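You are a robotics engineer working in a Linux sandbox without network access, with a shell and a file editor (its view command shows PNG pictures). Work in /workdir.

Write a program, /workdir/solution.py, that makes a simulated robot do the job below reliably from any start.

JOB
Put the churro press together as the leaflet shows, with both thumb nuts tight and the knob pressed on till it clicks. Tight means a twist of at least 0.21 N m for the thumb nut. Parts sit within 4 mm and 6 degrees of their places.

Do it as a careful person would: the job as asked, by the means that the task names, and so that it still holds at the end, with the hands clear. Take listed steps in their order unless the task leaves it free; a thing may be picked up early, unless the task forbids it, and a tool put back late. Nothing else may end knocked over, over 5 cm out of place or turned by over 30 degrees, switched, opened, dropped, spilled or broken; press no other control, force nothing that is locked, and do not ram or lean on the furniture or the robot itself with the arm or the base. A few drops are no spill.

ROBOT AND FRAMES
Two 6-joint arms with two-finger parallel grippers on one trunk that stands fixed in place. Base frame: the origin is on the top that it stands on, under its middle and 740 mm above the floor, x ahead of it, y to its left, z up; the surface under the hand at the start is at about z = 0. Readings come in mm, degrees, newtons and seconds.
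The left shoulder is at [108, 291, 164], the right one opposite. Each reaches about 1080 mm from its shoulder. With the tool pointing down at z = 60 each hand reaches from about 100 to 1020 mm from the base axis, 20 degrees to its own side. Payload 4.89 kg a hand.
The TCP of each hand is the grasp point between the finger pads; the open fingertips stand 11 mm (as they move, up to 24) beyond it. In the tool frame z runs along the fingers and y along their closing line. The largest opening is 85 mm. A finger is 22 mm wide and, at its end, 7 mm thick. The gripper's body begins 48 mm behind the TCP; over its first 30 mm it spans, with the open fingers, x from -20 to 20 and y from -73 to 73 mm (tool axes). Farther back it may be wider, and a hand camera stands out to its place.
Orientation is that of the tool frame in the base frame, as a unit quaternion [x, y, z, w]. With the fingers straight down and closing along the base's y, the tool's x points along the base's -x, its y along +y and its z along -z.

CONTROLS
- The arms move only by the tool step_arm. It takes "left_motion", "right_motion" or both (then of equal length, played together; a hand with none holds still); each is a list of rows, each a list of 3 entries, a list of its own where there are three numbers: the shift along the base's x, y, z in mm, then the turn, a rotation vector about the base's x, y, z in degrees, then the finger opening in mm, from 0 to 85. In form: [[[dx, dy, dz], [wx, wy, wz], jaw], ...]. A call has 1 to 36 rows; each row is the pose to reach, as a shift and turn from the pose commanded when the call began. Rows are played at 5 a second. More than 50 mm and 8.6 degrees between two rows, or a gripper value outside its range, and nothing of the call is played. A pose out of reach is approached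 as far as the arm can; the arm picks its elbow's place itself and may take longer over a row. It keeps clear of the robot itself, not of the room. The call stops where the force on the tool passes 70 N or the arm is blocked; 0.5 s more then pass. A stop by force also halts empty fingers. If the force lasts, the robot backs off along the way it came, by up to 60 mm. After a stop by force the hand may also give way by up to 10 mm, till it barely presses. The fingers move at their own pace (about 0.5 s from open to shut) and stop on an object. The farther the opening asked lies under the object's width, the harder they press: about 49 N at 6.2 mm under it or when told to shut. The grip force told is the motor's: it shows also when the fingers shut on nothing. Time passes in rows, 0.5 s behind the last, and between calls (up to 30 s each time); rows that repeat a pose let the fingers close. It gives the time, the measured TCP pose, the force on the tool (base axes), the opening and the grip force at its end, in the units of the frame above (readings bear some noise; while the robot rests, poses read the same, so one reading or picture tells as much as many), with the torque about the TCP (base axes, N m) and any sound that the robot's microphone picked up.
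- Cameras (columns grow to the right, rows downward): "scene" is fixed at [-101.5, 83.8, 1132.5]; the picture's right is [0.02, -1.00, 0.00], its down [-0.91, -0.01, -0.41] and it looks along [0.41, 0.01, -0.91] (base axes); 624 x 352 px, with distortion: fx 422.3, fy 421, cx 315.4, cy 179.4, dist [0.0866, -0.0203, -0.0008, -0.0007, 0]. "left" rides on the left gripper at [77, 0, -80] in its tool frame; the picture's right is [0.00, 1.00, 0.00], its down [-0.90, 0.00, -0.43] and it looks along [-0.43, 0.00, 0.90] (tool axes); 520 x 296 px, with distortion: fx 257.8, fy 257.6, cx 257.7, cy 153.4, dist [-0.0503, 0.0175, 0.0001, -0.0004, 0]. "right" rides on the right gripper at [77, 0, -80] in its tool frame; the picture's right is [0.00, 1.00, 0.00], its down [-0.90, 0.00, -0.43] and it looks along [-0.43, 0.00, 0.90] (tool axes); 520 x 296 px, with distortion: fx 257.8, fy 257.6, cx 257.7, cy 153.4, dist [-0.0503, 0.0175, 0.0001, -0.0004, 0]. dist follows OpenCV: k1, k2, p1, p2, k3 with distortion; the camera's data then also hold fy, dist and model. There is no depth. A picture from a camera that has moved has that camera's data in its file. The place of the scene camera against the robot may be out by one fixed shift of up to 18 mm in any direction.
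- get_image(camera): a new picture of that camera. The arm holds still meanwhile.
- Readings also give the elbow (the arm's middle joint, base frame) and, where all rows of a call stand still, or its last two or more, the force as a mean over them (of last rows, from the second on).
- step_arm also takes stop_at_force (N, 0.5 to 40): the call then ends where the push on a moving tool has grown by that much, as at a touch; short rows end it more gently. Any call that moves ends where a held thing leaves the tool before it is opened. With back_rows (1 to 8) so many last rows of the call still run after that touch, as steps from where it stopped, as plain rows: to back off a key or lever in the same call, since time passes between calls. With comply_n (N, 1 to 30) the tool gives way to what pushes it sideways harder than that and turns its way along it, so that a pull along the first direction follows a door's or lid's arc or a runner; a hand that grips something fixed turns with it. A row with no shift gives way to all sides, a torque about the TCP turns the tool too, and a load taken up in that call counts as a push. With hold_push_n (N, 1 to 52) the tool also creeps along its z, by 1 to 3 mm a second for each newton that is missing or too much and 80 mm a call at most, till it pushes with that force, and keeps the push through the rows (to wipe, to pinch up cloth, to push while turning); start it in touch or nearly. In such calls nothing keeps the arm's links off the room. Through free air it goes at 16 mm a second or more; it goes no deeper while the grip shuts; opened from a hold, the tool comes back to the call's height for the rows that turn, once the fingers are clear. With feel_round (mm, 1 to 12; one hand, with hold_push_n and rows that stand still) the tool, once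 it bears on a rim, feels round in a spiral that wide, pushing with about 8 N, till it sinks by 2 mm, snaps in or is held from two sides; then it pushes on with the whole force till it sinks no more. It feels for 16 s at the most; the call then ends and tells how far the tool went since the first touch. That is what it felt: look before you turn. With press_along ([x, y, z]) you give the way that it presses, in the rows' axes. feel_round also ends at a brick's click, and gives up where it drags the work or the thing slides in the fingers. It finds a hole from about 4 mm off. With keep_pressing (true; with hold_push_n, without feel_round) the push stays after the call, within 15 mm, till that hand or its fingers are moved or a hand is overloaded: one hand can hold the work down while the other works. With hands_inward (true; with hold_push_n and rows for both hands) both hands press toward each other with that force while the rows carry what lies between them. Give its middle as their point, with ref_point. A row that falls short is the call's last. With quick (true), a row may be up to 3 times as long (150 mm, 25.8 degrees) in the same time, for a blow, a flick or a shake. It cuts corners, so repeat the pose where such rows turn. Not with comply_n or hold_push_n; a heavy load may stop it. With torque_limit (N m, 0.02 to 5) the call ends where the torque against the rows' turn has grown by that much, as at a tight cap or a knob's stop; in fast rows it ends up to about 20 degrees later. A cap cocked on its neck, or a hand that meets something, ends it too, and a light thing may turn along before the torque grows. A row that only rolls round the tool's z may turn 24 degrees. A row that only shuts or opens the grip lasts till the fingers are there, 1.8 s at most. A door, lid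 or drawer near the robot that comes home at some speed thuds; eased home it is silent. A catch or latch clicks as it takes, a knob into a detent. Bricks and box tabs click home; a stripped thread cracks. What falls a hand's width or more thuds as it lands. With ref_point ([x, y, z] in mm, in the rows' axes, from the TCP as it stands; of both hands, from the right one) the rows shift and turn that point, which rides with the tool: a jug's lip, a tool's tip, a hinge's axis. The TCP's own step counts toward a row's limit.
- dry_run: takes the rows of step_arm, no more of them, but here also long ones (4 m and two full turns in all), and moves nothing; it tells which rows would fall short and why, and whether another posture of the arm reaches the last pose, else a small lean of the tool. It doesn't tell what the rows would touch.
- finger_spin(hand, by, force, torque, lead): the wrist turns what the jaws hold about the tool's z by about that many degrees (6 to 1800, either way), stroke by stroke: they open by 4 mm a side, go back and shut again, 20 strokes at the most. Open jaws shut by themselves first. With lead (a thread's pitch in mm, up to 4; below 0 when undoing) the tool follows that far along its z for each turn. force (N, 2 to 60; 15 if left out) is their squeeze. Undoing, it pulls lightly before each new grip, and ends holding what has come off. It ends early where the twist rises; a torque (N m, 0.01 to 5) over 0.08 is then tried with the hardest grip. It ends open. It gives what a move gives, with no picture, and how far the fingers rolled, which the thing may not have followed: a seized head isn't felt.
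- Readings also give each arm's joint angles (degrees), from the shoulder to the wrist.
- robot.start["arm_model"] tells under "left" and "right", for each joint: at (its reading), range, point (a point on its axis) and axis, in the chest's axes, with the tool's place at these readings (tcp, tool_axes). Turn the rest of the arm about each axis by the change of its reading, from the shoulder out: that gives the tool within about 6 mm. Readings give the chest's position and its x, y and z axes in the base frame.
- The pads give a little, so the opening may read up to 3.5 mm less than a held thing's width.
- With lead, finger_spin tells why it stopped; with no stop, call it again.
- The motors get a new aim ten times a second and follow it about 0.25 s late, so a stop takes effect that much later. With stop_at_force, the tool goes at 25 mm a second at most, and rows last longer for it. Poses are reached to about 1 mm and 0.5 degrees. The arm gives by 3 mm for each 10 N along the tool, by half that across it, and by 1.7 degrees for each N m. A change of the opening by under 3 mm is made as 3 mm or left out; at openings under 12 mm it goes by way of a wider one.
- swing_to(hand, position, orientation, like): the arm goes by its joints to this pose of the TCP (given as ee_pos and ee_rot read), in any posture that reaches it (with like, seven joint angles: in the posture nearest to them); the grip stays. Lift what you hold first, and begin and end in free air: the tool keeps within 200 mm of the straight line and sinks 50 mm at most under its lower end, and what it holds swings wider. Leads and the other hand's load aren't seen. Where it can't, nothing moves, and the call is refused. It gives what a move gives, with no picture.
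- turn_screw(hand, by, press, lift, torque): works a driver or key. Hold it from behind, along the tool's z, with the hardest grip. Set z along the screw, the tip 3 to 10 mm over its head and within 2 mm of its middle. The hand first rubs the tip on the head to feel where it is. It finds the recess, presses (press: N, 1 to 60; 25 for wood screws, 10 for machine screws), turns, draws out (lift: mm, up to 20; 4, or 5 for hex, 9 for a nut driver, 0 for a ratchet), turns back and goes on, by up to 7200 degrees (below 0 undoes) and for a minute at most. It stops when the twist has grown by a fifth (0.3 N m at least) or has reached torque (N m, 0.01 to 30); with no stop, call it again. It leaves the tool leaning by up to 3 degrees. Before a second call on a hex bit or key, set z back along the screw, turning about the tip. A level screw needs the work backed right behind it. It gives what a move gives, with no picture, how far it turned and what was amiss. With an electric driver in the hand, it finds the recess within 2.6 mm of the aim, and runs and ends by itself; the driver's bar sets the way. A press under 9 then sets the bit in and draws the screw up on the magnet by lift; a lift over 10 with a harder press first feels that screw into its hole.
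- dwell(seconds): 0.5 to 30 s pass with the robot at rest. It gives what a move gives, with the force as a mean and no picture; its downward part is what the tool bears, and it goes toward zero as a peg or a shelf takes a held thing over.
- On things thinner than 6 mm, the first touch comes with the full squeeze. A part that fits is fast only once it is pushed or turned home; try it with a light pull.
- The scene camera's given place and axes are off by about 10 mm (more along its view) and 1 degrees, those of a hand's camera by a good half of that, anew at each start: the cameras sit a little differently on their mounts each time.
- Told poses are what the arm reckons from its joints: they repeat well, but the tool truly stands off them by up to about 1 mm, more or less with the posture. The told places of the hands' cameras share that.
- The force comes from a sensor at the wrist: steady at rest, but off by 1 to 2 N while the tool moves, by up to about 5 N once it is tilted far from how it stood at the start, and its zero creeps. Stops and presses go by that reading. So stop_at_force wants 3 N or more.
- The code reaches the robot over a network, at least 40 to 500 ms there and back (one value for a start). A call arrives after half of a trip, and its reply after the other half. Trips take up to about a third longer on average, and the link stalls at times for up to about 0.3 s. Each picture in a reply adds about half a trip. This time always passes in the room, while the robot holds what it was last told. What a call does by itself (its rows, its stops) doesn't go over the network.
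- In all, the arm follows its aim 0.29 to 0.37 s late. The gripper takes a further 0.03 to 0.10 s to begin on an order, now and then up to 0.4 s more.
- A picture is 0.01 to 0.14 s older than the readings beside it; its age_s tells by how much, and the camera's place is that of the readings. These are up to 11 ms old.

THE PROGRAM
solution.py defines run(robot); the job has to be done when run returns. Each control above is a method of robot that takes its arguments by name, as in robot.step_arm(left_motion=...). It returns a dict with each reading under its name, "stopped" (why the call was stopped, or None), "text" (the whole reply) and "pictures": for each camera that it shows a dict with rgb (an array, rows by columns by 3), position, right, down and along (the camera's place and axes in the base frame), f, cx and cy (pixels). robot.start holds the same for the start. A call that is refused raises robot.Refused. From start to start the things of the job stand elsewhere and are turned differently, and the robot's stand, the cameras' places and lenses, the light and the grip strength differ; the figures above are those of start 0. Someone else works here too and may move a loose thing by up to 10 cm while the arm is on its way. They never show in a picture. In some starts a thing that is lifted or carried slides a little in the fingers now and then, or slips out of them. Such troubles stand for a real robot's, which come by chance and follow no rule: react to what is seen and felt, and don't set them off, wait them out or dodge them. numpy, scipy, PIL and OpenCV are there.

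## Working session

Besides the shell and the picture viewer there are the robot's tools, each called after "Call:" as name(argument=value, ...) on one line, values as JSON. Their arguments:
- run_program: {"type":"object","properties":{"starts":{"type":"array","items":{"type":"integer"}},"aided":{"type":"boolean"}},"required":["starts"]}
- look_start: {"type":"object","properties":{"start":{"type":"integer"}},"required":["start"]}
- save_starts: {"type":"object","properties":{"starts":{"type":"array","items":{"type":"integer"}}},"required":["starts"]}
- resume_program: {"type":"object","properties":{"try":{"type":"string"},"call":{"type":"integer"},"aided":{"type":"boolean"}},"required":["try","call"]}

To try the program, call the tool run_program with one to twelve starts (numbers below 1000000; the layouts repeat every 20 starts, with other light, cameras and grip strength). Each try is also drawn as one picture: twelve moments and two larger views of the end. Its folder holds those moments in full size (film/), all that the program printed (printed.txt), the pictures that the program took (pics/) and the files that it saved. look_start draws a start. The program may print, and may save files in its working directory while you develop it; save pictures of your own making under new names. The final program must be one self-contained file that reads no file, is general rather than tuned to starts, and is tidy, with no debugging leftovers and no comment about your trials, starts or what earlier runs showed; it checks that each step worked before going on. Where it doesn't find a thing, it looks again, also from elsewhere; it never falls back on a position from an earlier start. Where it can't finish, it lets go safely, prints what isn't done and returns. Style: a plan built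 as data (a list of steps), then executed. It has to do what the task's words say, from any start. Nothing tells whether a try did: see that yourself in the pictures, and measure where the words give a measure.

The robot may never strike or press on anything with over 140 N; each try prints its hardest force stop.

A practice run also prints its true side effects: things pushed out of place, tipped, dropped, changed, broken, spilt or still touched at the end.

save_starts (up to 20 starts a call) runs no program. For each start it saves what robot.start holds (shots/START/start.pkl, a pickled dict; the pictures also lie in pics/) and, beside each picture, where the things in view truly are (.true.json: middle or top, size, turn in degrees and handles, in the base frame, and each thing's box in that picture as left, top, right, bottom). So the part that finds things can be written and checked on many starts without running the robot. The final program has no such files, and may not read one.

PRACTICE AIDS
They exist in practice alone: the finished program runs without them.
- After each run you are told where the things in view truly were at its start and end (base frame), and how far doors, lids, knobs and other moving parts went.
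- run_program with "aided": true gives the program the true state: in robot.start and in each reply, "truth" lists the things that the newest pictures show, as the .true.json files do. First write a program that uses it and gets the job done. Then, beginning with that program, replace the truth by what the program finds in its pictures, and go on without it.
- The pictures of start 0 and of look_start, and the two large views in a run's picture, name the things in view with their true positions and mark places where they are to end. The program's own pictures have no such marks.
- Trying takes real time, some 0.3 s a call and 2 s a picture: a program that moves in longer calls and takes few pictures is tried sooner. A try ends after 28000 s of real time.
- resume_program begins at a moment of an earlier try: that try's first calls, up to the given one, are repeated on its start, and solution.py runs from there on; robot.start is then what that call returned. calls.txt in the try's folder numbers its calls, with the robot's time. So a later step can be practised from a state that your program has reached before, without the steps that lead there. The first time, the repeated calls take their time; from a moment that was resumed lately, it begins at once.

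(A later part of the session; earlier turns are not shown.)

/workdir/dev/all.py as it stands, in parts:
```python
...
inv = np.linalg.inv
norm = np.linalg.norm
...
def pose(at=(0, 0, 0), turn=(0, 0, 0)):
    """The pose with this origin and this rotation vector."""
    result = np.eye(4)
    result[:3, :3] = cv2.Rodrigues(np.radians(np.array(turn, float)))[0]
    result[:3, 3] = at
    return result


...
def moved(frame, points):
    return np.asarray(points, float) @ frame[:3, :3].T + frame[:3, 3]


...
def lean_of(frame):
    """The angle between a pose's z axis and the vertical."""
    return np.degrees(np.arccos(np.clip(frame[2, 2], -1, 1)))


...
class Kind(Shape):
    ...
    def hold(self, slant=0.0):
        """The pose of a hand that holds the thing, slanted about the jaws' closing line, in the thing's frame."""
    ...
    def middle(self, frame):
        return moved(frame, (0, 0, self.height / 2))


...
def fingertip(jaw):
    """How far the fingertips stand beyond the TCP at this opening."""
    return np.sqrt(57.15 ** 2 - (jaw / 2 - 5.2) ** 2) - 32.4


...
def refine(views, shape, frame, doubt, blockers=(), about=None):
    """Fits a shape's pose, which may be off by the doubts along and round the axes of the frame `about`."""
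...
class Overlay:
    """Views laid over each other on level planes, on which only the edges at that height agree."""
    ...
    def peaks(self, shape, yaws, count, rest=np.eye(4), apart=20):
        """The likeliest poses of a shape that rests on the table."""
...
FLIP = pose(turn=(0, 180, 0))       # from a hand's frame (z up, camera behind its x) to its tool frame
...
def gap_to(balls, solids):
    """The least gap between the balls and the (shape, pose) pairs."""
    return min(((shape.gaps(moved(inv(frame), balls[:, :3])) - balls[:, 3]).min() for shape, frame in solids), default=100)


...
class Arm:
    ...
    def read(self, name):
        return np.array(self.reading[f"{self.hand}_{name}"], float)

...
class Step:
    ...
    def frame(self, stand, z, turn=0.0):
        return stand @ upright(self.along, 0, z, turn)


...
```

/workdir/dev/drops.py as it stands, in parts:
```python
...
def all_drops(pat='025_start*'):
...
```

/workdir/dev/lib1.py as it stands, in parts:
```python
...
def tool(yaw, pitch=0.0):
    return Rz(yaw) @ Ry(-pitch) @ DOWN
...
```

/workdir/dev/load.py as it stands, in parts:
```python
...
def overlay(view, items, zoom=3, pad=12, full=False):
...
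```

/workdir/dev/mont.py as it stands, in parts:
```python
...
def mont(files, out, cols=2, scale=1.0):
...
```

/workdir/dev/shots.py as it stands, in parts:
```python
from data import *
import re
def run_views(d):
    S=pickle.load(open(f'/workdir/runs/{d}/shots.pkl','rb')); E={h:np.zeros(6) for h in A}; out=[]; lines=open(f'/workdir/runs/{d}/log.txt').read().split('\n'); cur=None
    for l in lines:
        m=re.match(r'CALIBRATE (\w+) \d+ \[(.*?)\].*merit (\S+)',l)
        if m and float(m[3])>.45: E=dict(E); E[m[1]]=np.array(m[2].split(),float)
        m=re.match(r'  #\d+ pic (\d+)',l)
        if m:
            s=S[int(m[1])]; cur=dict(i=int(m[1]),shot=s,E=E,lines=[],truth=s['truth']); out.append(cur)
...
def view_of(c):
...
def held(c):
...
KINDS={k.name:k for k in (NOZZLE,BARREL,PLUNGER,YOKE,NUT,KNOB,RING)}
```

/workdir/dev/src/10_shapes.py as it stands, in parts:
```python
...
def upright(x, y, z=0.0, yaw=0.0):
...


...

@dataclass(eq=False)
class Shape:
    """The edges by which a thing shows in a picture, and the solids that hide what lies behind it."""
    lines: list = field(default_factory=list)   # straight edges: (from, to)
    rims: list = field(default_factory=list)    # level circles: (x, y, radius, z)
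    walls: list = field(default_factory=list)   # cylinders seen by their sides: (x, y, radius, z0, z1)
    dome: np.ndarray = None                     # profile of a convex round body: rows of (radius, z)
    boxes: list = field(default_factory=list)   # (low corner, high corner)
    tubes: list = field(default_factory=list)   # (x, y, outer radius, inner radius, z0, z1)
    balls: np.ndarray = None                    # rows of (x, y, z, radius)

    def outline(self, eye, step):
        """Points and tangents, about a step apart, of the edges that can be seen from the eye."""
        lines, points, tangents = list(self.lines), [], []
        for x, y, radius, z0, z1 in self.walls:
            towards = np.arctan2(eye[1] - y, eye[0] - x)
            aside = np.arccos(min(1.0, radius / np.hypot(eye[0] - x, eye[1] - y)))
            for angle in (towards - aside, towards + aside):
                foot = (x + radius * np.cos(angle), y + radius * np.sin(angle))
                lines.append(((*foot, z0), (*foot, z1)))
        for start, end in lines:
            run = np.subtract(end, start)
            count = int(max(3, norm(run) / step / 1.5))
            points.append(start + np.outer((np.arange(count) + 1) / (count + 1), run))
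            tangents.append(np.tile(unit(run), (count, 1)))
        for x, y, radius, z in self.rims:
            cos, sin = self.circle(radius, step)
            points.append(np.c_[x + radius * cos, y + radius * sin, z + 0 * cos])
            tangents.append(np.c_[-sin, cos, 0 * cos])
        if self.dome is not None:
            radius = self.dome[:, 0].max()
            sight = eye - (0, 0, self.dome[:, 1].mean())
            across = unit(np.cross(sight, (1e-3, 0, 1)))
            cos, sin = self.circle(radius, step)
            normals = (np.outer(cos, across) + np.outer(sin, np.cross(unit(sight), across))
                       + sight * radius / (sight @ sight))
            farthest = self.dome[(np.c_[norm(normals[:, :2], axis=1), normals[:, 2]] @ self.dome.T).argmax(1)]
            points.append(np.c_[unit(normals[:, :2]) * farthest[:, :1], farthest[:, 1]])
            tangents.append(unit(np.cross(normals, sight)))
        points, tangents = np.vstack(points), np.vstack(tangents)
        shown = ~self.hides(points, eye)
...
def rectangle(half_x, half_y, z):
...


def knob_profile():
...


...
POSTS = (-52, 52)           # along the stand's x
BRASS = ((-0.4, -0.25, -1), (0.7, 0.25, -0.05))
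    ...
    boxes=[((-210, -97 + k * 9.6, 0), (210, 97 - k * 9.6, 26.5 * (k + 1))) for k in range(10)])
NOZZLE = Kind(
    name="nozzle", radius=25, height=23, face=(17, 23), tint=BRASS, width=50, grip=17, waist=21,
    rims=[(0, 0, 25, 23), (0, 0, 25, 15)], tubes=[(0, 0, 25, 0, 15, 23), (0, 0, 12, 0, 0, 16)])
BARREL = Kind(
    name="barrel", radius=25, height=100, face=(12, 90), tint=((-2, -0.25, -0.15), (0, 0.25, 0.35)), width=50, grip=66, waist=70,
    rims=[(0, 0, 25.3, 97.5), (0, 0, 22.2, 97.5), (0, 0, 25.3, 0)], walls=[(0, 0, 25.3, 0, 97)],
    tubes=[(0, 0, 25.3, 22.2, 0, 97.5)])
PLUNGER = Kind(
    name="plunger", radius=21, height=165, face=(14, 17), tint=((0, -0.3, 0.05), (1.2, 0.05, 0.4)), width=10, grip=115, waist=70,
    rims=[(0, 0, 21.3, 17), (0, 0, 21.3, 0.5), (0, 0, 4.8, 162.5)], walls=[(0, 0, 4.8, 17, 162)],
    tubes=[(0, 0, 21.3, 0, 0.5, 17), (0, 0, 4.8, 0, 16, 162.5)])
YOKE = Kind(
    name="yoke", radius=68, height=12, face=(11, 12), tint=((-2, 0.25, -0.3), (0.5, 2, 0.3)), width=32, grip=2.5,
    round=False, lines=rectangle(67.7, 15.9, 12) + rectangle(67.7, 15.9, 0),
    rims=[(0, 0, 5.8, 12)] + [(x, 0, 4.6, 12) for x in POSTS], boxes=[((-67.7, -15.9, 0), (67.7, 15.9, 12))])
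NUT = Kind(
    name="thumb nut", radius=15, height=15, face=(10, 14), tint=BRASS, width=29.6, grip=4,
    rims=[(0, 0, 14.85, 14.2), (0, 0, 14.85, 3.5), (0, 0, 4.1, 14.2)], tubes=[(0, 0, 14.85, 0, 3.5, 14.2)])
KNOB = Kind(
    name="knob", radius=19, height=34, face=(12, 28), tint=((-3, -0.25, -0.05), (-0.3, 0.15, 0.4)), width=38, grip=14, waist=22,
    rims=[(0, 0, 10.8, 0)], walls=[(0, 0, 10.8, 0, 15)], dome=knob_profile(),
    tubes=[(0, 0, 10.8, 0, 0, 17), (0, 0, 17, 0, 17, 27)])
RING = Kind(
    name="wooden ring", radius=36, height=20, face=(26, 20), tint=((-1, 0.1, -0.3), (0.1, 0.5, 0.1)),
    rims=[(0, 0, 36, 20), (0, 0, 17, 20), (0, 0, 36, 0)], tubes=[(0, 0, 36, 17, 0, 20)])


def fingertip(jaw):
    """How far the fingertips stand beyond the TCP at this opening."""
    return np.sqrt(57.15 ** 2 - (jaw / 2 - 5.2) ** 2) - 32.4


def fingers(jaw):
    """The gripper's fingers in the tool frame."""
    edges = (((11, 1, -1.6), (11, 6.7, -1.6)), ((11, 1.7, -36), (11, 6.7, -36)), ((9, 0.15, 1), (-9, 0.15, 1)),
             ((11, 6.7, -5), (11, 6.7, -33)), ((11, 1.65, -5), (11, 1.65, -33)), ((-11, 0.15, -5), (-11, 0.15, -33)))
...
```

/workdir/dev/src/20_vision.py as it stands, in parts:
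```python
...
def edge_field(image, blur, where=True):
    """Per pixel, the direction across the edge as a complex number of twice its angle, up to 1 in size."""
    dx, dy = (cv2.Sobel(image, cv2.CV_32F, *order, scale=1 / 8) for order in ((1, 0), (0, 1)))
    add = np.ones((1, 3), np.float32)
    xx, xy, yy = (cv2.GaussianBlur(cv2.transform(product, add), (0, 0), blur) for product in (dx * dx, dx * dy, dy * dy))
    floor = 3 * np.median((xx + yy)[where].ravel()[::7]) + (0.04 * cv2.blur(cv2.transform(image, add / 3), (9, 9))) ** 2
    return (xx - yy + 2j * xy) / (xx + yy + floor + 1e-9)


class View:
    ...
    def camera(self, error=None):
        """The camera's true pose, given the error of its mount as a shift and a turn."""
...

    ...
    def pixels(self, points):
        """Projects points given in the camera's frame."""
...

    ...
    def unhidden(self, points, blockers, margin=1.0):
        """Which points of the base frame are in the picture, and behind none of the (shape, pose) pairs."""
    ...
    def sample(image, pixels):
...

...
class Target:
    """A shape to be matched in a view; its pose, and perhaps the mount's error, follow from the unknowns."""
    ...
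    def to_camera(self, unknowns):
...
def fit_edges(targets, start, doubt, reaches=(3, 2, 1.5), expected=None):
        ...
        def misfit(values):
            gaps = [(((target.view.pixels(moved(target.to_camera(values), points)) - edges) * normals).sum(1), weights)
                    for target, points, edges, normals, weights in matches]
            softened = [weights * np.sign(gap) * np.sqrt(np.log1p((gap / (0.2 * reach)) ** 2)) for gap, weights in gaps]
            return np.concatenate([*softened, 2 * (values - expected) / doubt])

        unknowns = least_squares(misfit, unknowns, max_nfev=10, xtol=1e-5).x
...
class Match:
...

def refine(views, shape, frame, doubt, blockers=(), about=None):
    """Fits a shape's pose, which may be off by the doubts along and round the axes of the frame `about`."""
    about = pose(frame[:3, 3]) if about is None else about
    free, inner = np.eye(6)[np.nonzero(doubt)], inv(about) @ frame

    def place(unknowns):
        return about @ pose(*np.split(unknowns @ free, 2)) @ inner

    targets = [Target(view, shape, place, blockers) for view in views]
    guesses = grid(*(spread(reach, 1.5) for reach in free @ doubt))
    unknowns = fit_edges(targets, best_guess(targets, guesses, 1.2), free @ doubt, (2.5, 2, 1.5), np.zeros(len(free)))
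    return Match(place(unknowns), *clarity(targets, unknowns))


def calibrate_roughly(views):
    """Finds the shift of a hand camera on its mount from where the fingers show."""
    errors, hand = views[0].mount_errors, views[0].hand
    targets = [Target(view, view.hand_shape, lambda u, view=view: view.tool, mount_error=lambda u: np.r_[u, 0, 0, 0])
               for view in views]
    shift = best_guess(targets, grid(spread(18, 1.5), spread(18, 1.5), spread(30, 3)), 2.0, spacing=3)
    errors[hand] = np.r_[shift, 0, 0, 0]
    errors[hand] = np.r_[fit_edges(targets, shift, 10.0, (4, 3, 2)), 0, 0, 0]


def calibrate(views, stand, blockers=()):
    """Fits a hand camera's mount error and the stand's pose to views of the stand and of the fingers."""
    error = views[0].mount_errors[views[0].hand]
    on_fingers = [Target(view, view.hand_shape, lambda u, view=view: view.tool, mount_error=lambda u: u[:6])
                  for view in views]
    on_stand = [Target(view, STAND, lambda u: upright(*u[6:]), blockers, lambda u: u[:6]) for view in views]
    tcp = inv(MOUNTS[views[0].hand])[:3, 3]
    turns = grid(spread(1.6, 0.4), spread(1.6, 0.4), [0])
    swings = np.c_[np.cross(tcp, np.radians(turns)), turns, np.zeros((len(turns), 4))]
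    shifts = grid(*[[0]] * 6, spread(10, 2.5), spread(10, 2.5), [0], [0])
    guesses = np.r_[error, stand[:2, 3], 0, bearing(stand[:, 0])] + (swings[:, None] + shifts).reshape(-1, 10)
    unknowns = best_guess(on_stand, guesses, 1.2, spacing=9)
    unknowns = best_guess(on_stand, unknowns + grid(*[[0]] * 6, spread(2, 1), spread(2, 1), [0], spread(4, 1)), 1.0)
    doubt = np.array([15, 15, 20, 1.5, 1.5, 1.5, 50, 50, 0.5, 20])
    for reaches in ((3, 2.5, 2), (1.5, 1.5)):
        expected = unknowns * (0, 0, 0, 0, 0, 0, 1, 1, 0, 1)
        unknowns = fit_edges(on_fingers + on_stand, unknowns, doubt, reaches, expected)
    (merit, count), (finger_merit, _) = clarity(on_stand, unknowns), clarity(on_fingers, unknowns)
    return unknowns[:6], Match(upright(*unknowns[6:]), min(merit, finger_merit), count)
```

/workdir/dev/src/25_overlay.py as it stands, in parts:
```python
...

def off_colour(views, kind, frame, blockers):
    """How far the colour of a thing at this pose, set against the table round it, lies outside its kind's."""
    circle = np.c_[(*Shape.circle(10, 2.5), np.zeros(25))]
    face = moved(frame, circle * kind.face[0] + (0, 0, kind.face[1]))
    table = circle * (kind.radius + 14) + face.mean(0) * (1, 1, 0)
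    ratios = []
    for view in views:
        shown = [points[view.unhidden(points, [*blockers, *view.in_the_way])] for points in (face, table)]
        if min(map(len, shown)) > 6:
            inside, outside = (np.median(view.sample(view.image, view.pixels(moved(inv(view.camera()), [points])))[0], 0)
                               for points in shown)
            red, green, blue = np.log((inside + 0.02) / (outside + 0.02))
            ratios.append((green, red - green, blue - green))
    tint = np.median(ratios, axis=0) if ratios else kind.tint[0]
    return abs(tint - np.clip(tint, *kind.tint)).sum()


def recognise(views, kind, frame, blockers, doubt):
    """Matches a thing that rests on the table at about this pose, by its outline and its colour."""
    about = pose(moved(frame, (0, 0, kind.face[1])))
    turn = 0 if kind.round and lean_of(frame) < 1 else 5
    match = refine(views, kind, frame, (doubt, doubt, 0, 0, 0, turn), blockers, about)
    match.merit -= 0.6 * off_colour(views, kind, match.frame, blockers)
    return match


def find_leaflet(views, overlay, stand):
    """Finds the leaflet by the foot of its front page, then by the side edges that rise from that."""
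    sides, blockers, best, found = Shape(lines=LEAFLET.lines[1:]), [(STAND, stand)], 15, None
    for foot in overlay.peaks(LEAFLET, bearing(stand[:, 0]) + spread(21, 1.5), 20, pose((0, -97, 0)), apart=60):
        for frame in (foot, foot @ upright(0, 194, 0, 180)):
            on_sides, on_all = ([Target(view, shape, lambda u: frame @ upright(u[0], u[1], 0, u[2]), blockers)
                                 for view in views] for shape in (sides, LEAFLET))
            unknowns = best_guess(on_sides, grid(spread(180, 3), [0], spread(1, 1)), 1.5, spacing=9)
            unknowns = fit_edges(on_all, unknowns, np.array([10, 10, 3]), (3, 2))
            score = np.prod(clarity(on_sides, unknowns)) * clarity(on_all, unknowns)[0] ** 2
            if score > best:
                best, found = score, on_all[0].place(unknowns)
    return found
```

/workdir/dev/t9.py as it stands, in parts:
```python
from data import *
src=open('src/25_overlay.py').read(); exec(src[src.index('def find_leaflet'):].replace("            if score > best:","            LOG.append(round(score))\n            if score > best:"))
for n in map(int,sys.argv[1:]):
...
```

```bash
cd /workdir/dev; export OMP_NUM_THREADS=1; cat > d8.py <<'E'
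from shots import *
H=pickle.load(open('/workdir/work/held.pkl','rb'))
out={}
for d,i,n,c,t in H:
    k=KINDS[n]; v=view_of(c); hand=v.tool@FLIP; about=hand@pose((0,0,10-fingertip(k.width))); g=inv(k.hold())
    a=refine([v],k,hand@g,(6,.5,22,0,0,0),[],about); b=refine([v],k,hand@g,(6,.5,22,.7,18,0 if k.round else .7),[],about)
    out.setdefault(n,[]).append(f"{a.merit:.2f}/{b.merit-a.merit:+.2f}@{lean_of(b.frame):.0f}"+(f"(T{t['tilt']})" if t['tilt']>1 else '')+(f"!{(k.middle(a.frame)-t['centre']).round()}" if norm(k.middle(a.frame)-t['centre'])>3 else ''))
for n,o in out.items(): print(n,' '.join(o))
E
python d8.py
```

```text
nozzle 0.63/+0.00@0 0.75/-0.00@1 0.77/+0.00@0 0.86/+0.00@0 0.81/-0.00@1 0.83/+0.00@1 0.78/-0.00@0 0.73/-0.06@10 0.84/+0.00@0 0.86/+0.01@1 0.76/-0.00@1 0.78/-0.07@8 0.87/+0.00@1 0.79/+0.00@0 0.78/+0.00@0 0.85/-0.01@1 0.88/+0.00@1 0.69/-0.00@0 0.69/-0.00@0 0.68/-0.01@0 0.79/-0.01@1 0.70/+0.00@0
barrel 0.54/+0.00@0 0.79/-0.03@3 0.65/-0.00@1 0.52/-0.03@2 0.50/-0.10@2 0.77/-0.05@2 0.74/-0.01@0 0.61/-0.07@0 0.80/-0.11@4 0.72/+0.03@0 0.81/+0.02@1 0.64/-0.12@2 0.80/+0.00@0 0.65/+0.01@0 0.83/-0.01@2 0.68/-0.00@0 0.73/-0.00@0 0.63/+0.03@0 0.83/-0.08@2 0.78/+0.00@0 0.56/-0.01@1 0.69/+0.01@1 0.73/-0.01@0 0.73/+0.01@0 0.71/+0.00@0 0.77/+0.00@1 0.75/+0.03@1
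plunger 0.70/-0.00@1 0.74/-0.00@1 0.76/-0.01@0 0.83/-0.04@1 0.80/-0.00@0 0.76/-0.01@1 0.71/-0.01@0 0.73/-0.02@0 0.78/+0.00@1 0.75/-0.01@0 0.75/-0.02@3 0.79/-0.01@0 0.71/-0.00@0 0.76/+0.01@0 0.74/+0.00@1 0.82/-0.00@1 0.78/-0.01@1 0.75/-0.00@0 0.76/+0.00@0 0.74/+0.00@1 0.74/-0.02@1 0.74/-0.01@0 0.69/-0.01@1
yoke 0.83/-0.01@1 0.67/-0.00@0 0.79/+0.00@0 0.77/+0.00@0 0.72/-0.00@1 0.75/-0.00@0 0.80/+0.00@1 0.73/+0.01@0 0.89/+0.00@0 0.78/+0.01@1 0.89/+0.00@0 0.80/+0.00@0 0.79/+0.00@0 0.45/+0.42@12(T13) 0.78/-0.01@0
thumb nut 0.60/+0.00@1 0.61/+0.02@1 0.67/-0.01@1 0.53/+0.01@1 0.46/-0.00@0 0.61/+0.00@1 0.53/+0.01@0 0.49/+0.02@2 0.56/+0.01@1 0.52/+0.01@1 0.71/+0.01@1 0.52/+0.02@1 0.56/-0.01@1 0.60/+0.01@1 0.48/-0.00@0 0.47/+0.03@1 0.58/+0.00@1 0.63/+0.01@1 0.54/+0.02@1 0.57/+0.01@0 0.52/-0.02@1
knob 0.65/+0.00@3 0.60/+0.03@2 0.76/-0.04@3 0.70/-0.05@3 0.73/-0.01@3![-2. -1.  3.] 0.71/-0.06@3 0.66/-0.00@3![ 2.  2. -7.] 0.60/-0.02@3 0.55/-0.01@3 0.65/-0.04@4
```

```bash
cd /workdir/dev; export OMP_NUM_THREADS=1; cat > d9.py <<'E'
from shots import *
H=pickle.load(open('/workdir/work/held.pkl','rb')); ims=[]
for d,i,n,c,t in H:
    if n!='knob': continue
    k=KINDS[n]; v=view_of(c); hand=v.tool@FLIP; about=hand@pose((0,0,10-fingertip(k.width))); g=inv(k.hold())
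    a=refine([v],k,hand@g,(6,.5,22,0,0,0),[],about); b=refine([v],k,hand@g,(1.4,.5,22,0,0,0),[],about); e=refine([v],k,hand@g,(1.4,.5,1.4,0,0,0),[],about)
    print(d,i,[(round(m.merit,2),(k.middle(m.frame)-t['centre']).round(1)) for m in (a,b,e)], moved(inv(hand),t['centre']).round(1))
    v.image=np.clip(v.image*1.5,0,1)**.7; ims.append(cv2.resize(overlay(v,[(k,a.frame)],2,30),(280,280)))
mont(ims,'/workdir/work/m.png',5)
E
python d9.py
```

```text
022_start0 59 [(np.float64(0.65), array([ 0.5,  0.1, -0.5])), (np.float64(0.65), array([ 0.5,  0.3, -0.3])), (np.float64(0.66), array([ 0.5,  0.3, -0.3]))] [  0.4  -0.4 -20. ]
022_start0 60 [(np.float64(0.6), array([-1.1,  1.4,  0.8])), (np.float64(0.61), array([-1.1,  1.4,  0.7])), (np.float64(0.64), array([ 0.4,  0.2, -0.7]))] [  0.4  -0.4 -19.9]
023_start2 59 [(np.float64(0.76), array([-0.1, -1.2,  0.5])), (np.float64(0.76), array([-0. , -1.2,  0.5])), (np.float64(0.76), array([-0. , -1.2,  0.5]))] [ -1.    1.1 -20.1]
023_start2 60 [(np.float64(0.7), array([ 0.2, -0.2,  0.9])), (np.float64(0.7), array([ 0.2, -0.2,  0.8])), (np.float64(0.69), array([ 0.3, -0.2,  0.8]))] [ -0.5   0.5 -20.3]
023_start8 59 [(np.float64(0.73), array([-1.7, -0.8,  3.2])), (np.float64(0.74), array([0.1, 0.6, 0.9])), (np.float64(0.74), array([0.1, 0.6, 0.9]))] [ -0.5  -0.3 -21. ]
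023_start8 60 [(np.float64(0.71), array([-0.6,  0.5,  0.8])), (np.float64(0.71), array([-0.6,  0.5,  0.8])), (np.float64(0.71), array([-0.6,  0.5,  0.8]))] [ -0.3  -0.5 -20.6]
023_start9 59 [(np.float64(0.66), array([ 2.4,  1.6, -7.1])), (np.float64(0.68), array([ 0. , -0.2, -0.4])), (np.float64(0.7), array([ 0.4, -0.1, -0.7]))] [  0.6   0.3 -19.5]
023_start9 60 [(np.float64(0.6), array([ 0.2, -0.6, -0.1])), (np.float64(0.6), array([-0.1, -0.7,  0.1])), (np.float64(0.61), array([ 0.1, -0.6, -0. ]))] [  0.4   0.8 -19.4]
025_start15 31 [(np.float64(0.55), array([ 0.3, -0.6,  0.5])), (np.float64(0.55), array([ 0.3, -0.6,  0.4])), (np.float64(0.55), array([ 0.3, -0.6,  0.4]))] [ -1.2  -0.1 -20.8]
025_start19 31 [(np.float64(0.65), array([ 1. , -1.1, -0.8])), (np.float64(0.67), array([0.4, 0.8, 1.1])), (np.float64(0.67), array([0.4, 0.9, 1.1]))] [ -0.1  -0.6 -21.1]
```

View /workdir/work/m.png

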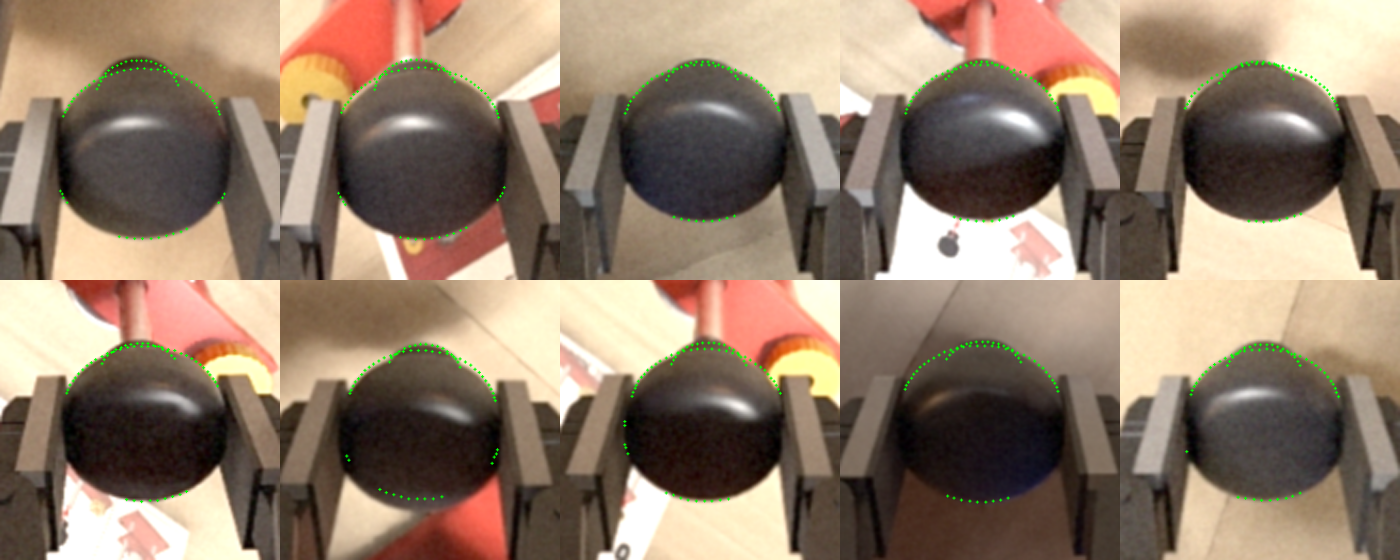

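```bash
cd /workdir/dev; cp -r src src_v1; python - <<'E'
import re
p='src/10_shapes.py'; s=open(p).read()
a=s.index('@dataclass(eq=False)\nclass Kind'); b=s.index('POSTS = ')
s=s[:a]+'''@dataclass(eq=False)
class Kind(Shape):
    """A sort of loose thing; its frame has the origin at its foot and z up as it stands on the table."""
    name: str = ""
    radius: float = 0       # of the footprint
    height: float = 0
    face: tuple = None      # (radius, z) of a circle on which its colour shows
    tint: tuple = None      # bounds of log ratios to the table's colour: green, red to green, blue to green
    width: float = 0        # between the jaws
    grip: float = 0         # the fingertips' height over the foot
    waist: float = 0        # where a slanted hand takes it
    falls: tuple = ()       # the ways in which it may lie after a fall: (tilt, height of its middle)
    round: bool = True

    def hold(self, slant=0.0):
        """The pose of a hand that holds the thing, slanted about the jaws' closing line, in the thing's frame."""
        sin, cos = abs(np.sin(np.radians(slant))), abs(np.cos(np.radians(slant)))
        steep = abs(slant) < 40
        depth = 11 if steep or sin < 0.1 else min(11, (min(self.radius, 15) - 1.5 - 11 * cos) / sin)
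        least = 1.5 + depth * cos + 11 * sin        # keeps the corners of the pads off the table
        pivot = max(self.grip + depth if steep else self.waist, least) if abs(slant) < 90 else self.height - least
        return pose((0, 0, pivot), (0, -slant, 0)) @ pose((0, 0, fingertip(self.width) - depth))

    def middle(self, frame):
        return moved(frame, (0, 0, self.height / 2))

    def extent(self, frame):
        """How far it reaches from its middle along the table."""
        return max(self.radius, self.height / 2 * np.sin(np.radians(lean_of(frame))))

    def hull(self):
        return np.vstack([self.outline(np.array(eye), 12)[0] for eye in ((500, 0, 900), (-500, 0, -900))])

    def rests(self):
        """The poses in which it may rest with its middle over the origin, the most upright one first."""
        return [pose((0, 0, z), (0, tilt, 0) if self.round else (tilt, 0, 0)) @ pose((0, 0, -self.height / 2))
                for tilt, z in ((0, self.height / 2), *self.falls)]

    def alike_all_round(self, frame):
        return self.round and abs(frame[2, 2]) > 0.999

    def yaws(self, rest):
        """The yaws at which to look for it."""
        return [0] if self.alike_all_round(rest) else np.arange(0, 360 if self.round else 180, 260 / self.extent(rest))


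'''+s[b:]
a=s.index('NOZZLE = Kind('); b=s.index('def fingertip')
s=s[:a]+'''NOZZLE = Kind(
    name="nozzle", radius=25, height=23, face=(17, 21), tint=BRASS,
    width=50, grip=17, waist=21, falls=((45, 15), (90, 24.8), (180, 11.5)),
    rims=[(0, 0, 25, 23), (0, 0, 25, 15.2), (0, 0, 8.7, 0)], tubes=[(0, 0, 25, 0, 15.2, 23), (0, 0, 8.7, 0, 0, 16)])
BARREL = Kind(
    name="barrel", radius=25, height=100, face=(12, 90), tint=((-2, -0.25, -0.15), (0.2, 0.25, 0.35)),
    width=50, grip=66, waist=70, falls=((90, 25.4),),
    rims=[(0, 0, 25.3, 97.5), (0, 0, 22.2, 97.5), (0, 0, 25.3, 0)], walls=[(0, 0, 25.3, 0, 97)],
    tubes=[(0, 0, 25.3, 22.2, 0, 97.5)])
PLUNGER = Kind(
    name="plunger", radius=21, height=165, face=(14, 13), tint=((0, -0.3, 0.05), (1.2, 0.05, 0.4)),
    width=10, grip=115, waist=70, falls=((96, 14),),
    rims=[(0, 0, 21.3, 17), (0, 0, 21.3, 0.5), (0, 0, 4.8, 162.5)], walls=[(0, 0, 4.8, 17, 162)],
    tubes=[(0, 0, 21.3, 0, 0.5, 17), (0, 0, 4.8, 0, 16, 162.5)])
YOKE = Kind(
    name="yoke", radius=68, height=12, face=(11, 9), tint=((-2, 0.25, -0.3), (0.5, 2, 0.3)),
    width=32, grip=2.5, falls=((90, 16),), round=False,
    lines=rectangle(67.7, 15.9, 12) + rectangle(67.7, 15.9, 0),
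    rims=[(0, 0, 5.8, 12)] + [(x, 0, 4.6, 12) for x in POSTS], boxes=[((-67.7, -15.9, 0), (67.7, 15.9, 12))])
NUT = Kind(
    name="thumb nut", radius=15, height=15, face=(10, 12), tint=BRASS,
    width=29.6, grip=4, falls=((90, 14.9), (180, 7.3)),
    rims=[(0, 0, 14.85, 14.3), (0, 0, 14.85, 3.5), (0, 0, 4.2, 14.3), (0, 0, 10, 0), (0, 0, 4.2, 0)],
    tubes=[(0, 0, 14.85, 0, 3.5, 14.3), (0, 0, 10, 0, 0, 4)])
KNOB = Kind(
    name="knob", radius=19, height=34, face=(12, 25), tint=((-3, -0.25, -0.05), (-0.3, 0.15, 0.4)),
    width=38, grip=14, waist=22, falls=((65, 16), (78, 18), (180, 17)),
    rims=[(0, 0, 10.8, 0), (0, 0, 5.5, 0)], walls=[(0, 0, 10.8, 0, 15)], dome=knob_profile(),
    tubes=[(0, 0, 10.8, 0, 0, 32), (0, 0, 18.6, 0, 17.4, 25)])
RING = Kind(
    name="wooden ring", radius=36, height=20, face=(26, 20), tint=((-1, 0.1, -0.3), (0.1, 0.5, 0.1)),
    rims=[(0, 0, 36, 20), (0, 0, 17, 20), (0, 0, 36, 0)], tubes=[(0, 0, 36, 17, 0, 20)])


'''+s[b:]
open(p,'w').write(s)

p='src/20_vision.py'; s=open(p).read()
s=s.replace('''    xx, xy, yy = (cv2.GaussianBlur(cv2.transform(product, add), (0, 0), blur) for product in (dx * dx, dx * dy, dy * dy))
    floor = 3 * np.median((xx + yy)[where].ravel()[::7]) + (0.04 * cv2.blur(cv2.transform(image, add / 3), (9, 9))) ** 2
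''','''    xx, xy, yy = (cv2.GaussianBlur(cv2.transform(each, add), (0, 0), blur) for each in (dx * dx, dx * dy, dy * dy))
    brightness = cv2.blur(cv2.transform(image, add / 3), (9, 9))
    floor = 3 * np.median((xx + yy)[where].ravel()[::7]) + (0.04 * brightness) ** 2
''')
s=s.replace('''            gaps = [(((target.view.pixels(moved(target.to_camera(values), points)) - edges) * normals).sum(1), weights)
                    for target, points, edges, normals, weights in matches]
            softened = [weights * np.sign(gap) * np.sqrt(np.log1p((gap / (0.2 * reach)) ** 2)) for gap, weights in gaps]
            return np.concatenate([*softened, 2 * (values - expected) / doubt])
''','''            residuals = [2 * (values - expected) / doubt]
            for target, points, edges, normals, weights in matches:
                gap = ((target.view.pixels(moved(target.to_camera(values), points)) - edges) * normals).sum(1)
                residuals.append(weights * np.sign(gap) * np.sqrt(np.log1p((gap / (0.2 * reach)) ** 2)))
            return np.concatenate(residuals)
''')
s=s.replace('''def refine(views, shape, frame, doubt, blockers=(), about=None):''','''def refine(views, shape, frame, doubt, blockers=(), about=None, reaches=(2.5, 2, 1.5)):''')
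s=s.replace('''free @ doubt, (2.5, 2, 1.5), np.zeros(len(free)))''','''free @ doubt, reaches, np.zeros(len(free)))''')
s=s.replace('''    targets = [Target(view, view.hand_shape, lambda u, view=view: view.tool, mount_error=lambda u: np.r_[u, 0, 0, 0])
               for view in views]''','''    targets = [Target(view, view.hand_shape, lambda u, view=view: view.tool, [], lambda u: np.r_[u, 0, 0, 0])
               for view in views]''')
s=s.replace('''    on_fingers = [Target(view, view.hand_shape, lambda u, view=view: view.tool, mount_error=lambda u: u[:6])
                  for view in views]''','''    on_fingers = [Target(view, view.hand_shape, lambda u, view=view: view.tool, [], lambda u: u[:6]) for view in views]''')
open(p,'w').write(s)

p='src/25_overlay.py'; s=open(p).read()
a=s.index('def off_colour'); b=s.index('def find_leaflet')
s=s[:a]+'''def off_colour(views, kind, frame, blockers):
    """How far the colour of a thing at this pose, set against the table round it, lies outside its kind's."""
    circle = np.c_[(*Shape.circle(10, 2.5), np.zeros(25))]
    face = moved(frame, circle * kind.face[0] + (0, 0, kind.face[1]))
    table = circle * (kind.radius + 14 if frame[2, 3] < 50 else 120) + face.mean(0) * (1, 1, 0)
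    ratios = []
    for view in views:
        shown = [points[view.unhidden(points, [*blockers, *view.in_the_way])] for points in (face, table)]
        if min(map(len, shown)) > 6:
            inside, outside = (view.sample(view.image, view.pixels(moved(inv(view.camera()), [points])))[0]
                               for points in shown)
            red, green, blue = np.log((np.median(inside, 0) + 0.02) / (np.median(outside, 0) + 0.02))
            ratios.append((green, red - green, blue - green))
    tint = np.median(ratios, axis=0) if ratios else kind.tint[0]
    return abs(tint - np.clip(tint, *kind.tint)).sum()


def recognise(views, kind, frame, blockers, doubt):
    """Matches a thing that rests at about this pose, by its outline and its colour."""
    turn = 0 if kind.alike_all_round(frame) else 5
    match = refine(views, kind, frame, (doubt, doubt, 0, 0, 0, turn), blockers, pose(kind.middle(frame)))
    match.merit -= 0.6 * off_colour(views, kind, match.frame, blockers)
    return match


def identify(views, kind, place, blockers):
    """Tells from close views how a thing lies whose middle is about over this place."""
    matches = []
    for rest in kind.rests():
        rough = [refine(views, kind, upright(*place, yaw) @ rest, (7.5, 7.5, 0, 0, 0, 0), blockers, reaches=())
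                 for yaw in kind.yaws(rest)]
        rough.sort(key=lambda match: -match.merit)
        matches += [recognise(views, kind, match.frame, blockers, 1.5) for match in rough[:3]]
    return max(matches, key=lambda match: match.merit)


'''+s[b:]
open(p,'w').write(s)
E
cat > d10.py <<'E'
from drops import *
DR=list(all_drops()); part=int(sys.argv[1])
for D in DR[part::2]:
    t=D['truth']; k=D['kind']
    if len(D['near'])<2: continue
    t0=time.time(); res=[]
    for rest in k.rests():
        kk=Kind(**{**k.__dict__}); kk.rests=lambda:[rest]
        m=identify(D['near'],kk,(t['centre'][0]+3,t['centre'][1]-4,0),D['solids']); res.append((m.merit,lean_of(rest),m))
    best=max(res,key=lambda r:r[0]); T=t['tilt']; T=0 if k is YOKE and T==180 else T
    print('OK ' if abs(best[1]-T)<14 else 'BAD',D['run'][-2:],k.name,T,' '.join(f"{l:.0f}:{m:.2f}" for m,l,_ in res),(k.middle(best[2].frame)-t['centre']).round(0),f'c{off_colour(D["near"],k,best[2].frame,D["solids"]):.2f}',f'{time.time()-t0:.0f}s')
E
export OMP_NUM_THREADS=1; (python d10.py 0 > /tmp/a.txt & python d10.py 1 > /tmp/b.txt; wait); cat /tmp/a.txt /tmp/b.txt | sort -k3,5
```

```text
OK  10 barrel 0 0:0.61 90:0.18 [0. 0. 0.] c0.00 2s
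OK  12 barrel 0 0:0.63 90:0.16 [-0.  1.  0.] c0.00 2s
OK  t4 barrel 0 0:0.64 90:0.14 [-0.  0.  0.] c0.00 2s
OK  15 barrel 0 0:0.66 90:0.11 [-0. -0.  0.] c0.00 2s
OK  t8 barrel 0 0:0.69 90:0.14 [-0.  0.  0.] c0.00 2s
OK  18 barrel 90 0:0.01 90:0.60 [-1.  0. -1.] c0.00 2s
OK  t9 barrel 90 0:0.03 90:0.57 [ 3. -1.  0.] c0.00 2s
OK  14 barrel 90 0:0.04 90:0.61 [ 2. -1. -1.] c0.00 2s
OK  19 barrel 90 0:0.07 90:0.50 [ 1.  2. -1.] c0.00 2s
OK  t2 barrel 90 0:0.08 90:0.60 [ 1. -2. -1.] c0.00 2s
OK  15 knob 180 0:0.43 65:0.54 78:0.42 180:0.77 [0. 0. 0.] c0.00 2s
OK  14 knob 180 0:0.47 65:0.52 78:0.46 180:0.76 [-0.  0.  0.] c0.00 2s
OK  12 knob 180 0:0.49 65:0.52 78:0.47 180:0.79 [-0.  1.  0.] c0.00 2s
OK  t4 knob 180 0:0.51 65:0.52 78:0.49 180:0.75 [-0.  0.  0.] c0.00 2s
OK  t8 knob 180 0:0.53 65:0.56 78:0.47 180:0.80 [-1.  0.  0.] c0.00 2s
OK  18 knob 65 0:0.27 65:0.36 78:0.28 180:0.23 [-1.  2. -0.] c0.00 2s
OK  10 knob 65 0:0.40 65:0.69 78:0.51 180:0.30 [ 0. -0. -0.] c0.00 2s
OK  t9 knob 65 0:0.51 65:0.74 78:0.59 180:0.43 [ 1. -0. -0.] c0.00 2s
OK  t8 nozzle 0 0:0.74 45:0.40 90:0.17 180:0.32 [ 1.  1. -0.] c0.00 2s
OK  14 nozzle 0 0:0.75 45:0.53 90:0.20 180:0.40 [-0. -0. -0.] c0.00 2s
OK  t9 nozzle 0 0:0.75 45:0.39 90:0.17 180:0.37 [ 0.  0. -0.] c0.00 2s
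OK  15 nozzle 0 0:0.81 45:0.49 90:0.15 180:0.46 [ 0. -0. -0.] c0.00 2s
OK  t4 nozzle 0 0:0.81 45:0.49 90:0.18 180:0.41 [-1.  1. -0.] c0.00 2s
OK  19 nozzle 45 0:0.29 45:0.61 90:0.15 180:0.24 [-1.  1.  0.] c0.07 2s
OK  12 nozzle 45 0:0.44 45:0.62 90:0.26 180:0.32 [-0. -0.  0.] c0.00 2s
OK  18 nozzle 90 0:0.26 45:0.27 90:0.42 180:0.23 [-1.  0.  1.] c0.00 2s
OK  t2 plunger 0 0:0.69 96:0.08 [ 1. -1. -0.] c0.00 3s
OK  t8 plunger 0 0:0.70 96:0.11 [ 1.  0. -0.] c0.00 3s
OK  12 plunger 0 0:0.71 96:0.04 [-0.  0. -0.] c0.00 3s
OK  t4 plunger 0 0:0.72 96:-0.04 [-0.  0. -0.] c0.00 3s
OK  14 plunger 0 0:0.73 96:0.04 [-0.  0. -0.] c0.00 3s
OK  15 plunger 0 0:0.73 96:0.07 [-0. -1. -0.] c0.00 3s
OK  t9 plunger 96 0:-0.01 96:0.52 [ 2. -1.  0.] c0.09 3s
OK  18 plunger 96 0:-0.09 96:0.64 [-3. -1.  0.] c0.00 3s
OK  10 thumb nut 0 0:0.80 90:0.22 180:0.57 [ 1. -0. -0.] c0.00 1s
OK  10 thumb nut 0 0:0.85 90:0.28 180:0.61 [ 1. -0. -0.] c0.00 1s
OK  12 thumb nut 0 0:0.81 90:0.21 180:0.57 [-0. -0. -0.] c0.00 1s
OK  14 thumb nut 0 0:0.70 90:0.24 180:0.51 [-0. -1. -0.] c0.00 1s
OK  14 thumb nut 0 0:0.81 90:0.26 180:0.59 [ 0. -0. -0.] c0.00 1s
OK  15 thumb nut 0 0:0.79 90:0.21 180:0.60 [-1. -0. -0.] c0.00 1s
OK  15 thumb nut 0 0:0.79 90:0.23 180:0.62 [ 1.  0. -0.] c0.00 1s
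OK  18 thumb nut 0 0:0.61 90:0.17 180:0.47 [-0. -1. -0.] c0.21 1s
OK  19 thumb nut 0 0:0.76 90:0.23 180:0.55 [ 0.  0. -0.] c0.00 1s
OK  19 thumb nut 0 0:0.76 90:0.23 180:0.55 [-0.  0. -0.] c0.00 1s
OK  t4 thumb nut 0 0:0.74 90:0.24 180:0.53 [-1. -0. -0.] c0.00 1s
OK  t4 thumb nut 0 0:0.79 90:0.24 180:0.59 [-0. -0. -0.] c0.00 1s
OK  t8 thumb nut 0 0:0.78 90:0.23 180:0.55 [-0.  0. -0.] c0.00 1s
OK  t9 thumb nut 0 0:0.78 90:0.23 180:0.56 [-0. -1. -0.] c0.00 1s
OK  t9 thumb nut 0 0:0.79 90:0.26 180:0.58 [-1. -1. -0.] c0.00 1s
BAD 12 thumb nut 180 0:0.79 90:0.21 180:0.74 [-0.  1. -0.] c0.00 1s
BAD t8 thumb nut 180 0:0.77 90:0.26 180:0.72 [-1.  1. -0.] c0.00 1s
OK  18 thumb nut 180 0:0.59 90:0.22 180:0.60 [-1. -1. -1.] c0.00 1s
OK  14 yoke 0 0:0.82 90:0.24 [ 0. -0.  0.] c0.00 3s
OK  12 yoke 0 0:0.87 90:0.23 [0. 1. 0.] c0.00 3s
OK  t8 yoke 0 0:0.87 90:0.17 [-0.  0.  0.] c0.00 3s
OK  10 yoke 0 0:0.92 90:0.25 [1. 0. 0.] c0.00 3s
OK  15 yoke 90 0:0.20 90:0.80 [ 0. -0. -0.] c0.00 3s
```

```bash
cd /workdir/dev; python - <<'E'
p='src/25_overlay.py'; s=open(p).read()
s=s.replace('''    return max(matches, key=lambda match: match.merit)

''','''    chance = 0.47 * max(match.merit for match in matches)       # an edge that shows less counts against a pose
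    return max(matches, key=lambda match: (match.merit - chance) * match.count)

''')
open(p,'w').write(s)
p='d10.py'; s=open(p).read()
s=s.replace("best=max(res,key=lambda r:r[0]);","ch=.47*max(r[0] for r in res); res=[((m.merit-ch)*m.count,l,m) for _,l,m in res]; best=max(res,key=lambda r:r[0]);").replace("{m:.2f}","{m:.0f}").replace("if len(D['near'])<2: continue","if len(D['near'])<2 or k.height>40 or k is YOKE: continue")
open(p,'w').write(s)
E
export OMP_NUM_THREADS=1; (python d10.py 0 > /tmp/a.txt & python d10.py 1 > /tmp/b.txt; wait); cat /tmp/a.txt /tmp/b.txt | sort -k3,5 | cut -d[ -f1 | paste - -
```

```text
OK  14 knob 180 0:12 65:24 78:15 180:76 	OK  12 knob 180 0:13 65:22 78:16 180:85 
OK  t4 knob 180 0:16 65:24 78:23 180:75 	OK  t8 knob 180 0:17 65:26 78:18 180:80 
OK  15 knob 180 0:7 65:27 78:9 180:81 	OK  18 knob 65 0:10 65:27 78:20 180:11 
OK  t9 knob 65 0:17 65:57 78:41 180:16 	OK  10 knob 65 0:8 65:56 78:32 180:-5 
OK  14 nozzle 0 0:69 45:29 90:-34 180:9 	OK  t8 nozzle 0 0:84 45:11 90:-43 180:-7 
OK  t9 nozzle 0 0:86 45:9 90:-46 180:4 	OK  15 nozzle 0 0:93 45:26 90:-56 180:19 
OK  t4 nozzle 0 0:93 45:25 90:-50 180:6 	OK  19 nozzle 45 0:2 45:70 90:-33 180:-11 
OK  12 nozzle 45 0:32 45:77 90:-7 180:7 	OK  18 nozzle 90 0:12 45:16 90:51 180:8 
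OK  10 thumb nut 0 0:49 90:-15 180:28 	OK  10 thumb nut 0 0:69 90:-30 180:38 
OK  12 thumb nut 0 0:69 90:-32 180:38 	OK  14 thumb nut 0 0:63 90:-17 180:35 
OK  14 thumb nut 0 0:67 90:-22 180:39 	OK  15 thumb nut 0 0:68 90:-27 180:50 
OK  15 thumb nut 0 0:68 90:-29 180:45 	OK  18 thumb nut 0 0:51 90:-20 180:35 
OK  19 thumb nut 0 0:67 90:-26 180:39 	OK  19 thumb nut 0 0:68 90:-26 180:38 
OK  t4 thumb nut 0 0:62 90:-19 180:36 	OK  t4 thumb nut 0 0:66 90:-24 180:42 
OK  t8 thumb nut 0 0:65 90:-26 180:35 	OK  t9 thumb nut 0 0:65 90:-25 180:37 
OK  t9 thumb nut 0 0:67 90:-20 180:39 	OK  12 thumb nut 180 0:69 90:-32 180:71 
OK  18 thumb nut 180 0:49 90:-11 180:60 	OK  t8 thumb nut 180 0:65 90:-20 180:68 
```

```bash
cd /workdir/dev; cat > d11.py <<'E'
from drops import *
DR=list(all_drops()); part=int(sys.argv[1])
DR=[D for D in DR if D['truth']['tilt']>3]
for D in DR[part::2]:
    t=D['truth']; k=D['kind']; V=D['far']
    t0=time.time(); ov=Overlay(V,D['solids'],1.2)
    C=[(recognise(V,k,f,D['solids'],2.9),i) for rest in k.rests() for i,f in enumerate(ov.peaks(k,k.yaws(rest),5,rest))]
    C=[(m,i) for m,i in C if m.count>15 and gap_to(np.r_[k.middle(m.frame),0][None],D['solids'])>4]
    C.sort(key=lambda c:-c[0].merit)
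    ok=[norm((k.middle(m.frame)-t['centre'])[:2])<8 for m,i in C]
    seen=sum(v.unhidden(np.array([t['centre']]),[*D['solids'],*v.in_the_way])[0] for v in V)
    print(D['run'][-2:],k.name,t['tilt'],f'seen{seen}','true',[f'{m.merit:.2f}@{lean_of(m.frame):.0f}#{i}' for (m,i),o in zip(C,ok) if o][:2],'false',[f'{m.merit:.2f}@{lean_of(m.frame):.0f}n{m.count}d{norm((k.middle(m.frame)-t["centre"])[:2]):.0f}' for (m,i),o in zip(C,ok) if not o][:3],f'{time.time()-t0:.0f}s')
E
export OMP_NUM_THREADS=1; (python d11.py 0 > /tmp/a.txt & python d11.py 1 > /tmp/b.txt; wait); cat /tmp/a.txt /tmp/b.txt | sort -k2,3 | tr -d "'"
```

```text
14 barrel 90 seen3 true [0.60@90#0] false [0.32@90n91d221, 0.19@90n232d321, 0.12@0n285d293] 9s
18 barrel 90 seen3 true [0.62@90#0] false [0.37@0n144d118, 0.36@90n57d300, 0.31@90n63d313] 9s
19 barrel 90 seen3 true [] false [0.23@90n257d10, 0.18@0n206d168, 0.18@90n78d336] 11s
t2 barrel 90 seen3 true [] false [0.34@90n287d9, 0.20@90n82d264, 0.20@0n102d217] 11s
t9 barrel 90 seen3 true [0.61@90#0] false [0.47@90n149d299, 0.40@90n59d460, 0.31@0n177d244] 11s
12 knob 180 seen3 true [0.71@180#0, 0.71@0#0] false [0.17@180n88d388, -0.02@65n94d268, -0.04@65n30d488] 12s
14 knob 180 seen3 true [0.74@65#0, 0.68@0#0] false [0.21@0n26d386, 0.12@78n19d490, -0.03@0n45d316] 11s
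15 knob 180 seen3 true [0.69@180#0, 0.67@65#0] false [0.23@65n42d293, 0.19@78n59d288, 0.15@180n88d287] 11s
19 knob 180 seen2 true [0.78@65#1, 0.73@78#0] false [0.56@0n65d9, 0.29@0n39d391, 0.28@0n27d374] 14s
t4 knob 180 seen3 true [0.75@180#0, 0.74@0#0] false [0.35@0n24d403, 0.24@78n25d405, 0.04@65n73d309] 14s
t8 knob 180 seen3 true [0.80@180#0, 0.65@65#0] false [0.35@78n73d130, 0.34@0n63d128, 0.28@180n27d237] 13s
10 knob 65 seen0 true [] false [0.32@0n53d483, 0.25@180n33d600, 0.25@65n71d484] 12s
18 knob 65 seen3 true [0.65@65#0, 0.55@78#0] false [0.51@0n79d10, 0.34@0n81d294, 0.33@0n55d383] 11s
t9 knob 65 seen3 true [0.82@65#0, 0.72@0#0] false [0.31@78n31d295, 0.28@0n57d176, 0.27@65n81d177] 13s
12 nozzle 45 seen3 true [0.40@180#0, 0.37@0#0] false [0.60@0n36d261, 0.46@180n26d269, 0.43@0n30d403] 11s
19 nozzle 45 seen3 true [0.48@45#2, 0.26@0#0] false [0.41@45n128d196, 0.35@90n70d344, 0.27@180n161d9] 14s
18 nozzle 90 seen3 true [0.28@180#0] false [0.45@180n43d224, 0.44@0n59d222, 0.41@45n50d469] 13s
10 plunger 96 seen3 true [0.55@96#0] false [0.20@96n74d298, 0.18@96n91d300, 0.00@0n247d67] 23s
18 plunger 96 seen3 true [0.63@96#0] false [0.25@96n96d417, 0.18@0n54d221, 0.17@96n68d387] 23s
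19 plunger 96 seen3 true [0.56@96#0] false [0.34@96n69d348, 0.16@96n69d336, 0.14@0n223d180] 23s
t9 plunger 96 seen3 true [0.60@96#0] false [0.38@96n142d161, 0.07@0n269d60, 0.06@0n73d138] 26s
12 thumb nut 180 seen3 true [0.76@0#0, 0.73@180#0] false [0.38@90n40d204, 0.34@180n70d132, 0.27@180n96d177] 5s
18 thumb nut 180 seen3 true [0.47@180#0, 0.43@0#0] false [0.56@90n80d254, 0.26@90n139d155, 0.25@180n129d197] 6s
t8 thumb nut 180 seen3 true [0.58@0#0, 0.58@180#0] false [0.26@180n77d325, 0.17@0n69d325, 0.15@0n102d253] 6s
10 yoke 180 seen3 true [0.86@0#0] false [0.56@90n160d272, 0.30@90n261d21, 0.17@90n265d97] 9s
t8 yoke 180 seen3 true [0.85@0#0] false [0.53@90n31d348, 0.42@90n123d232, 0.31@0n201d237] 11s
15 yoke 90 seen2 true [0.77@90#0] false [0.42@90n115d142, 0.32@0n191d10, 0.27@90n51d362] 8s
```

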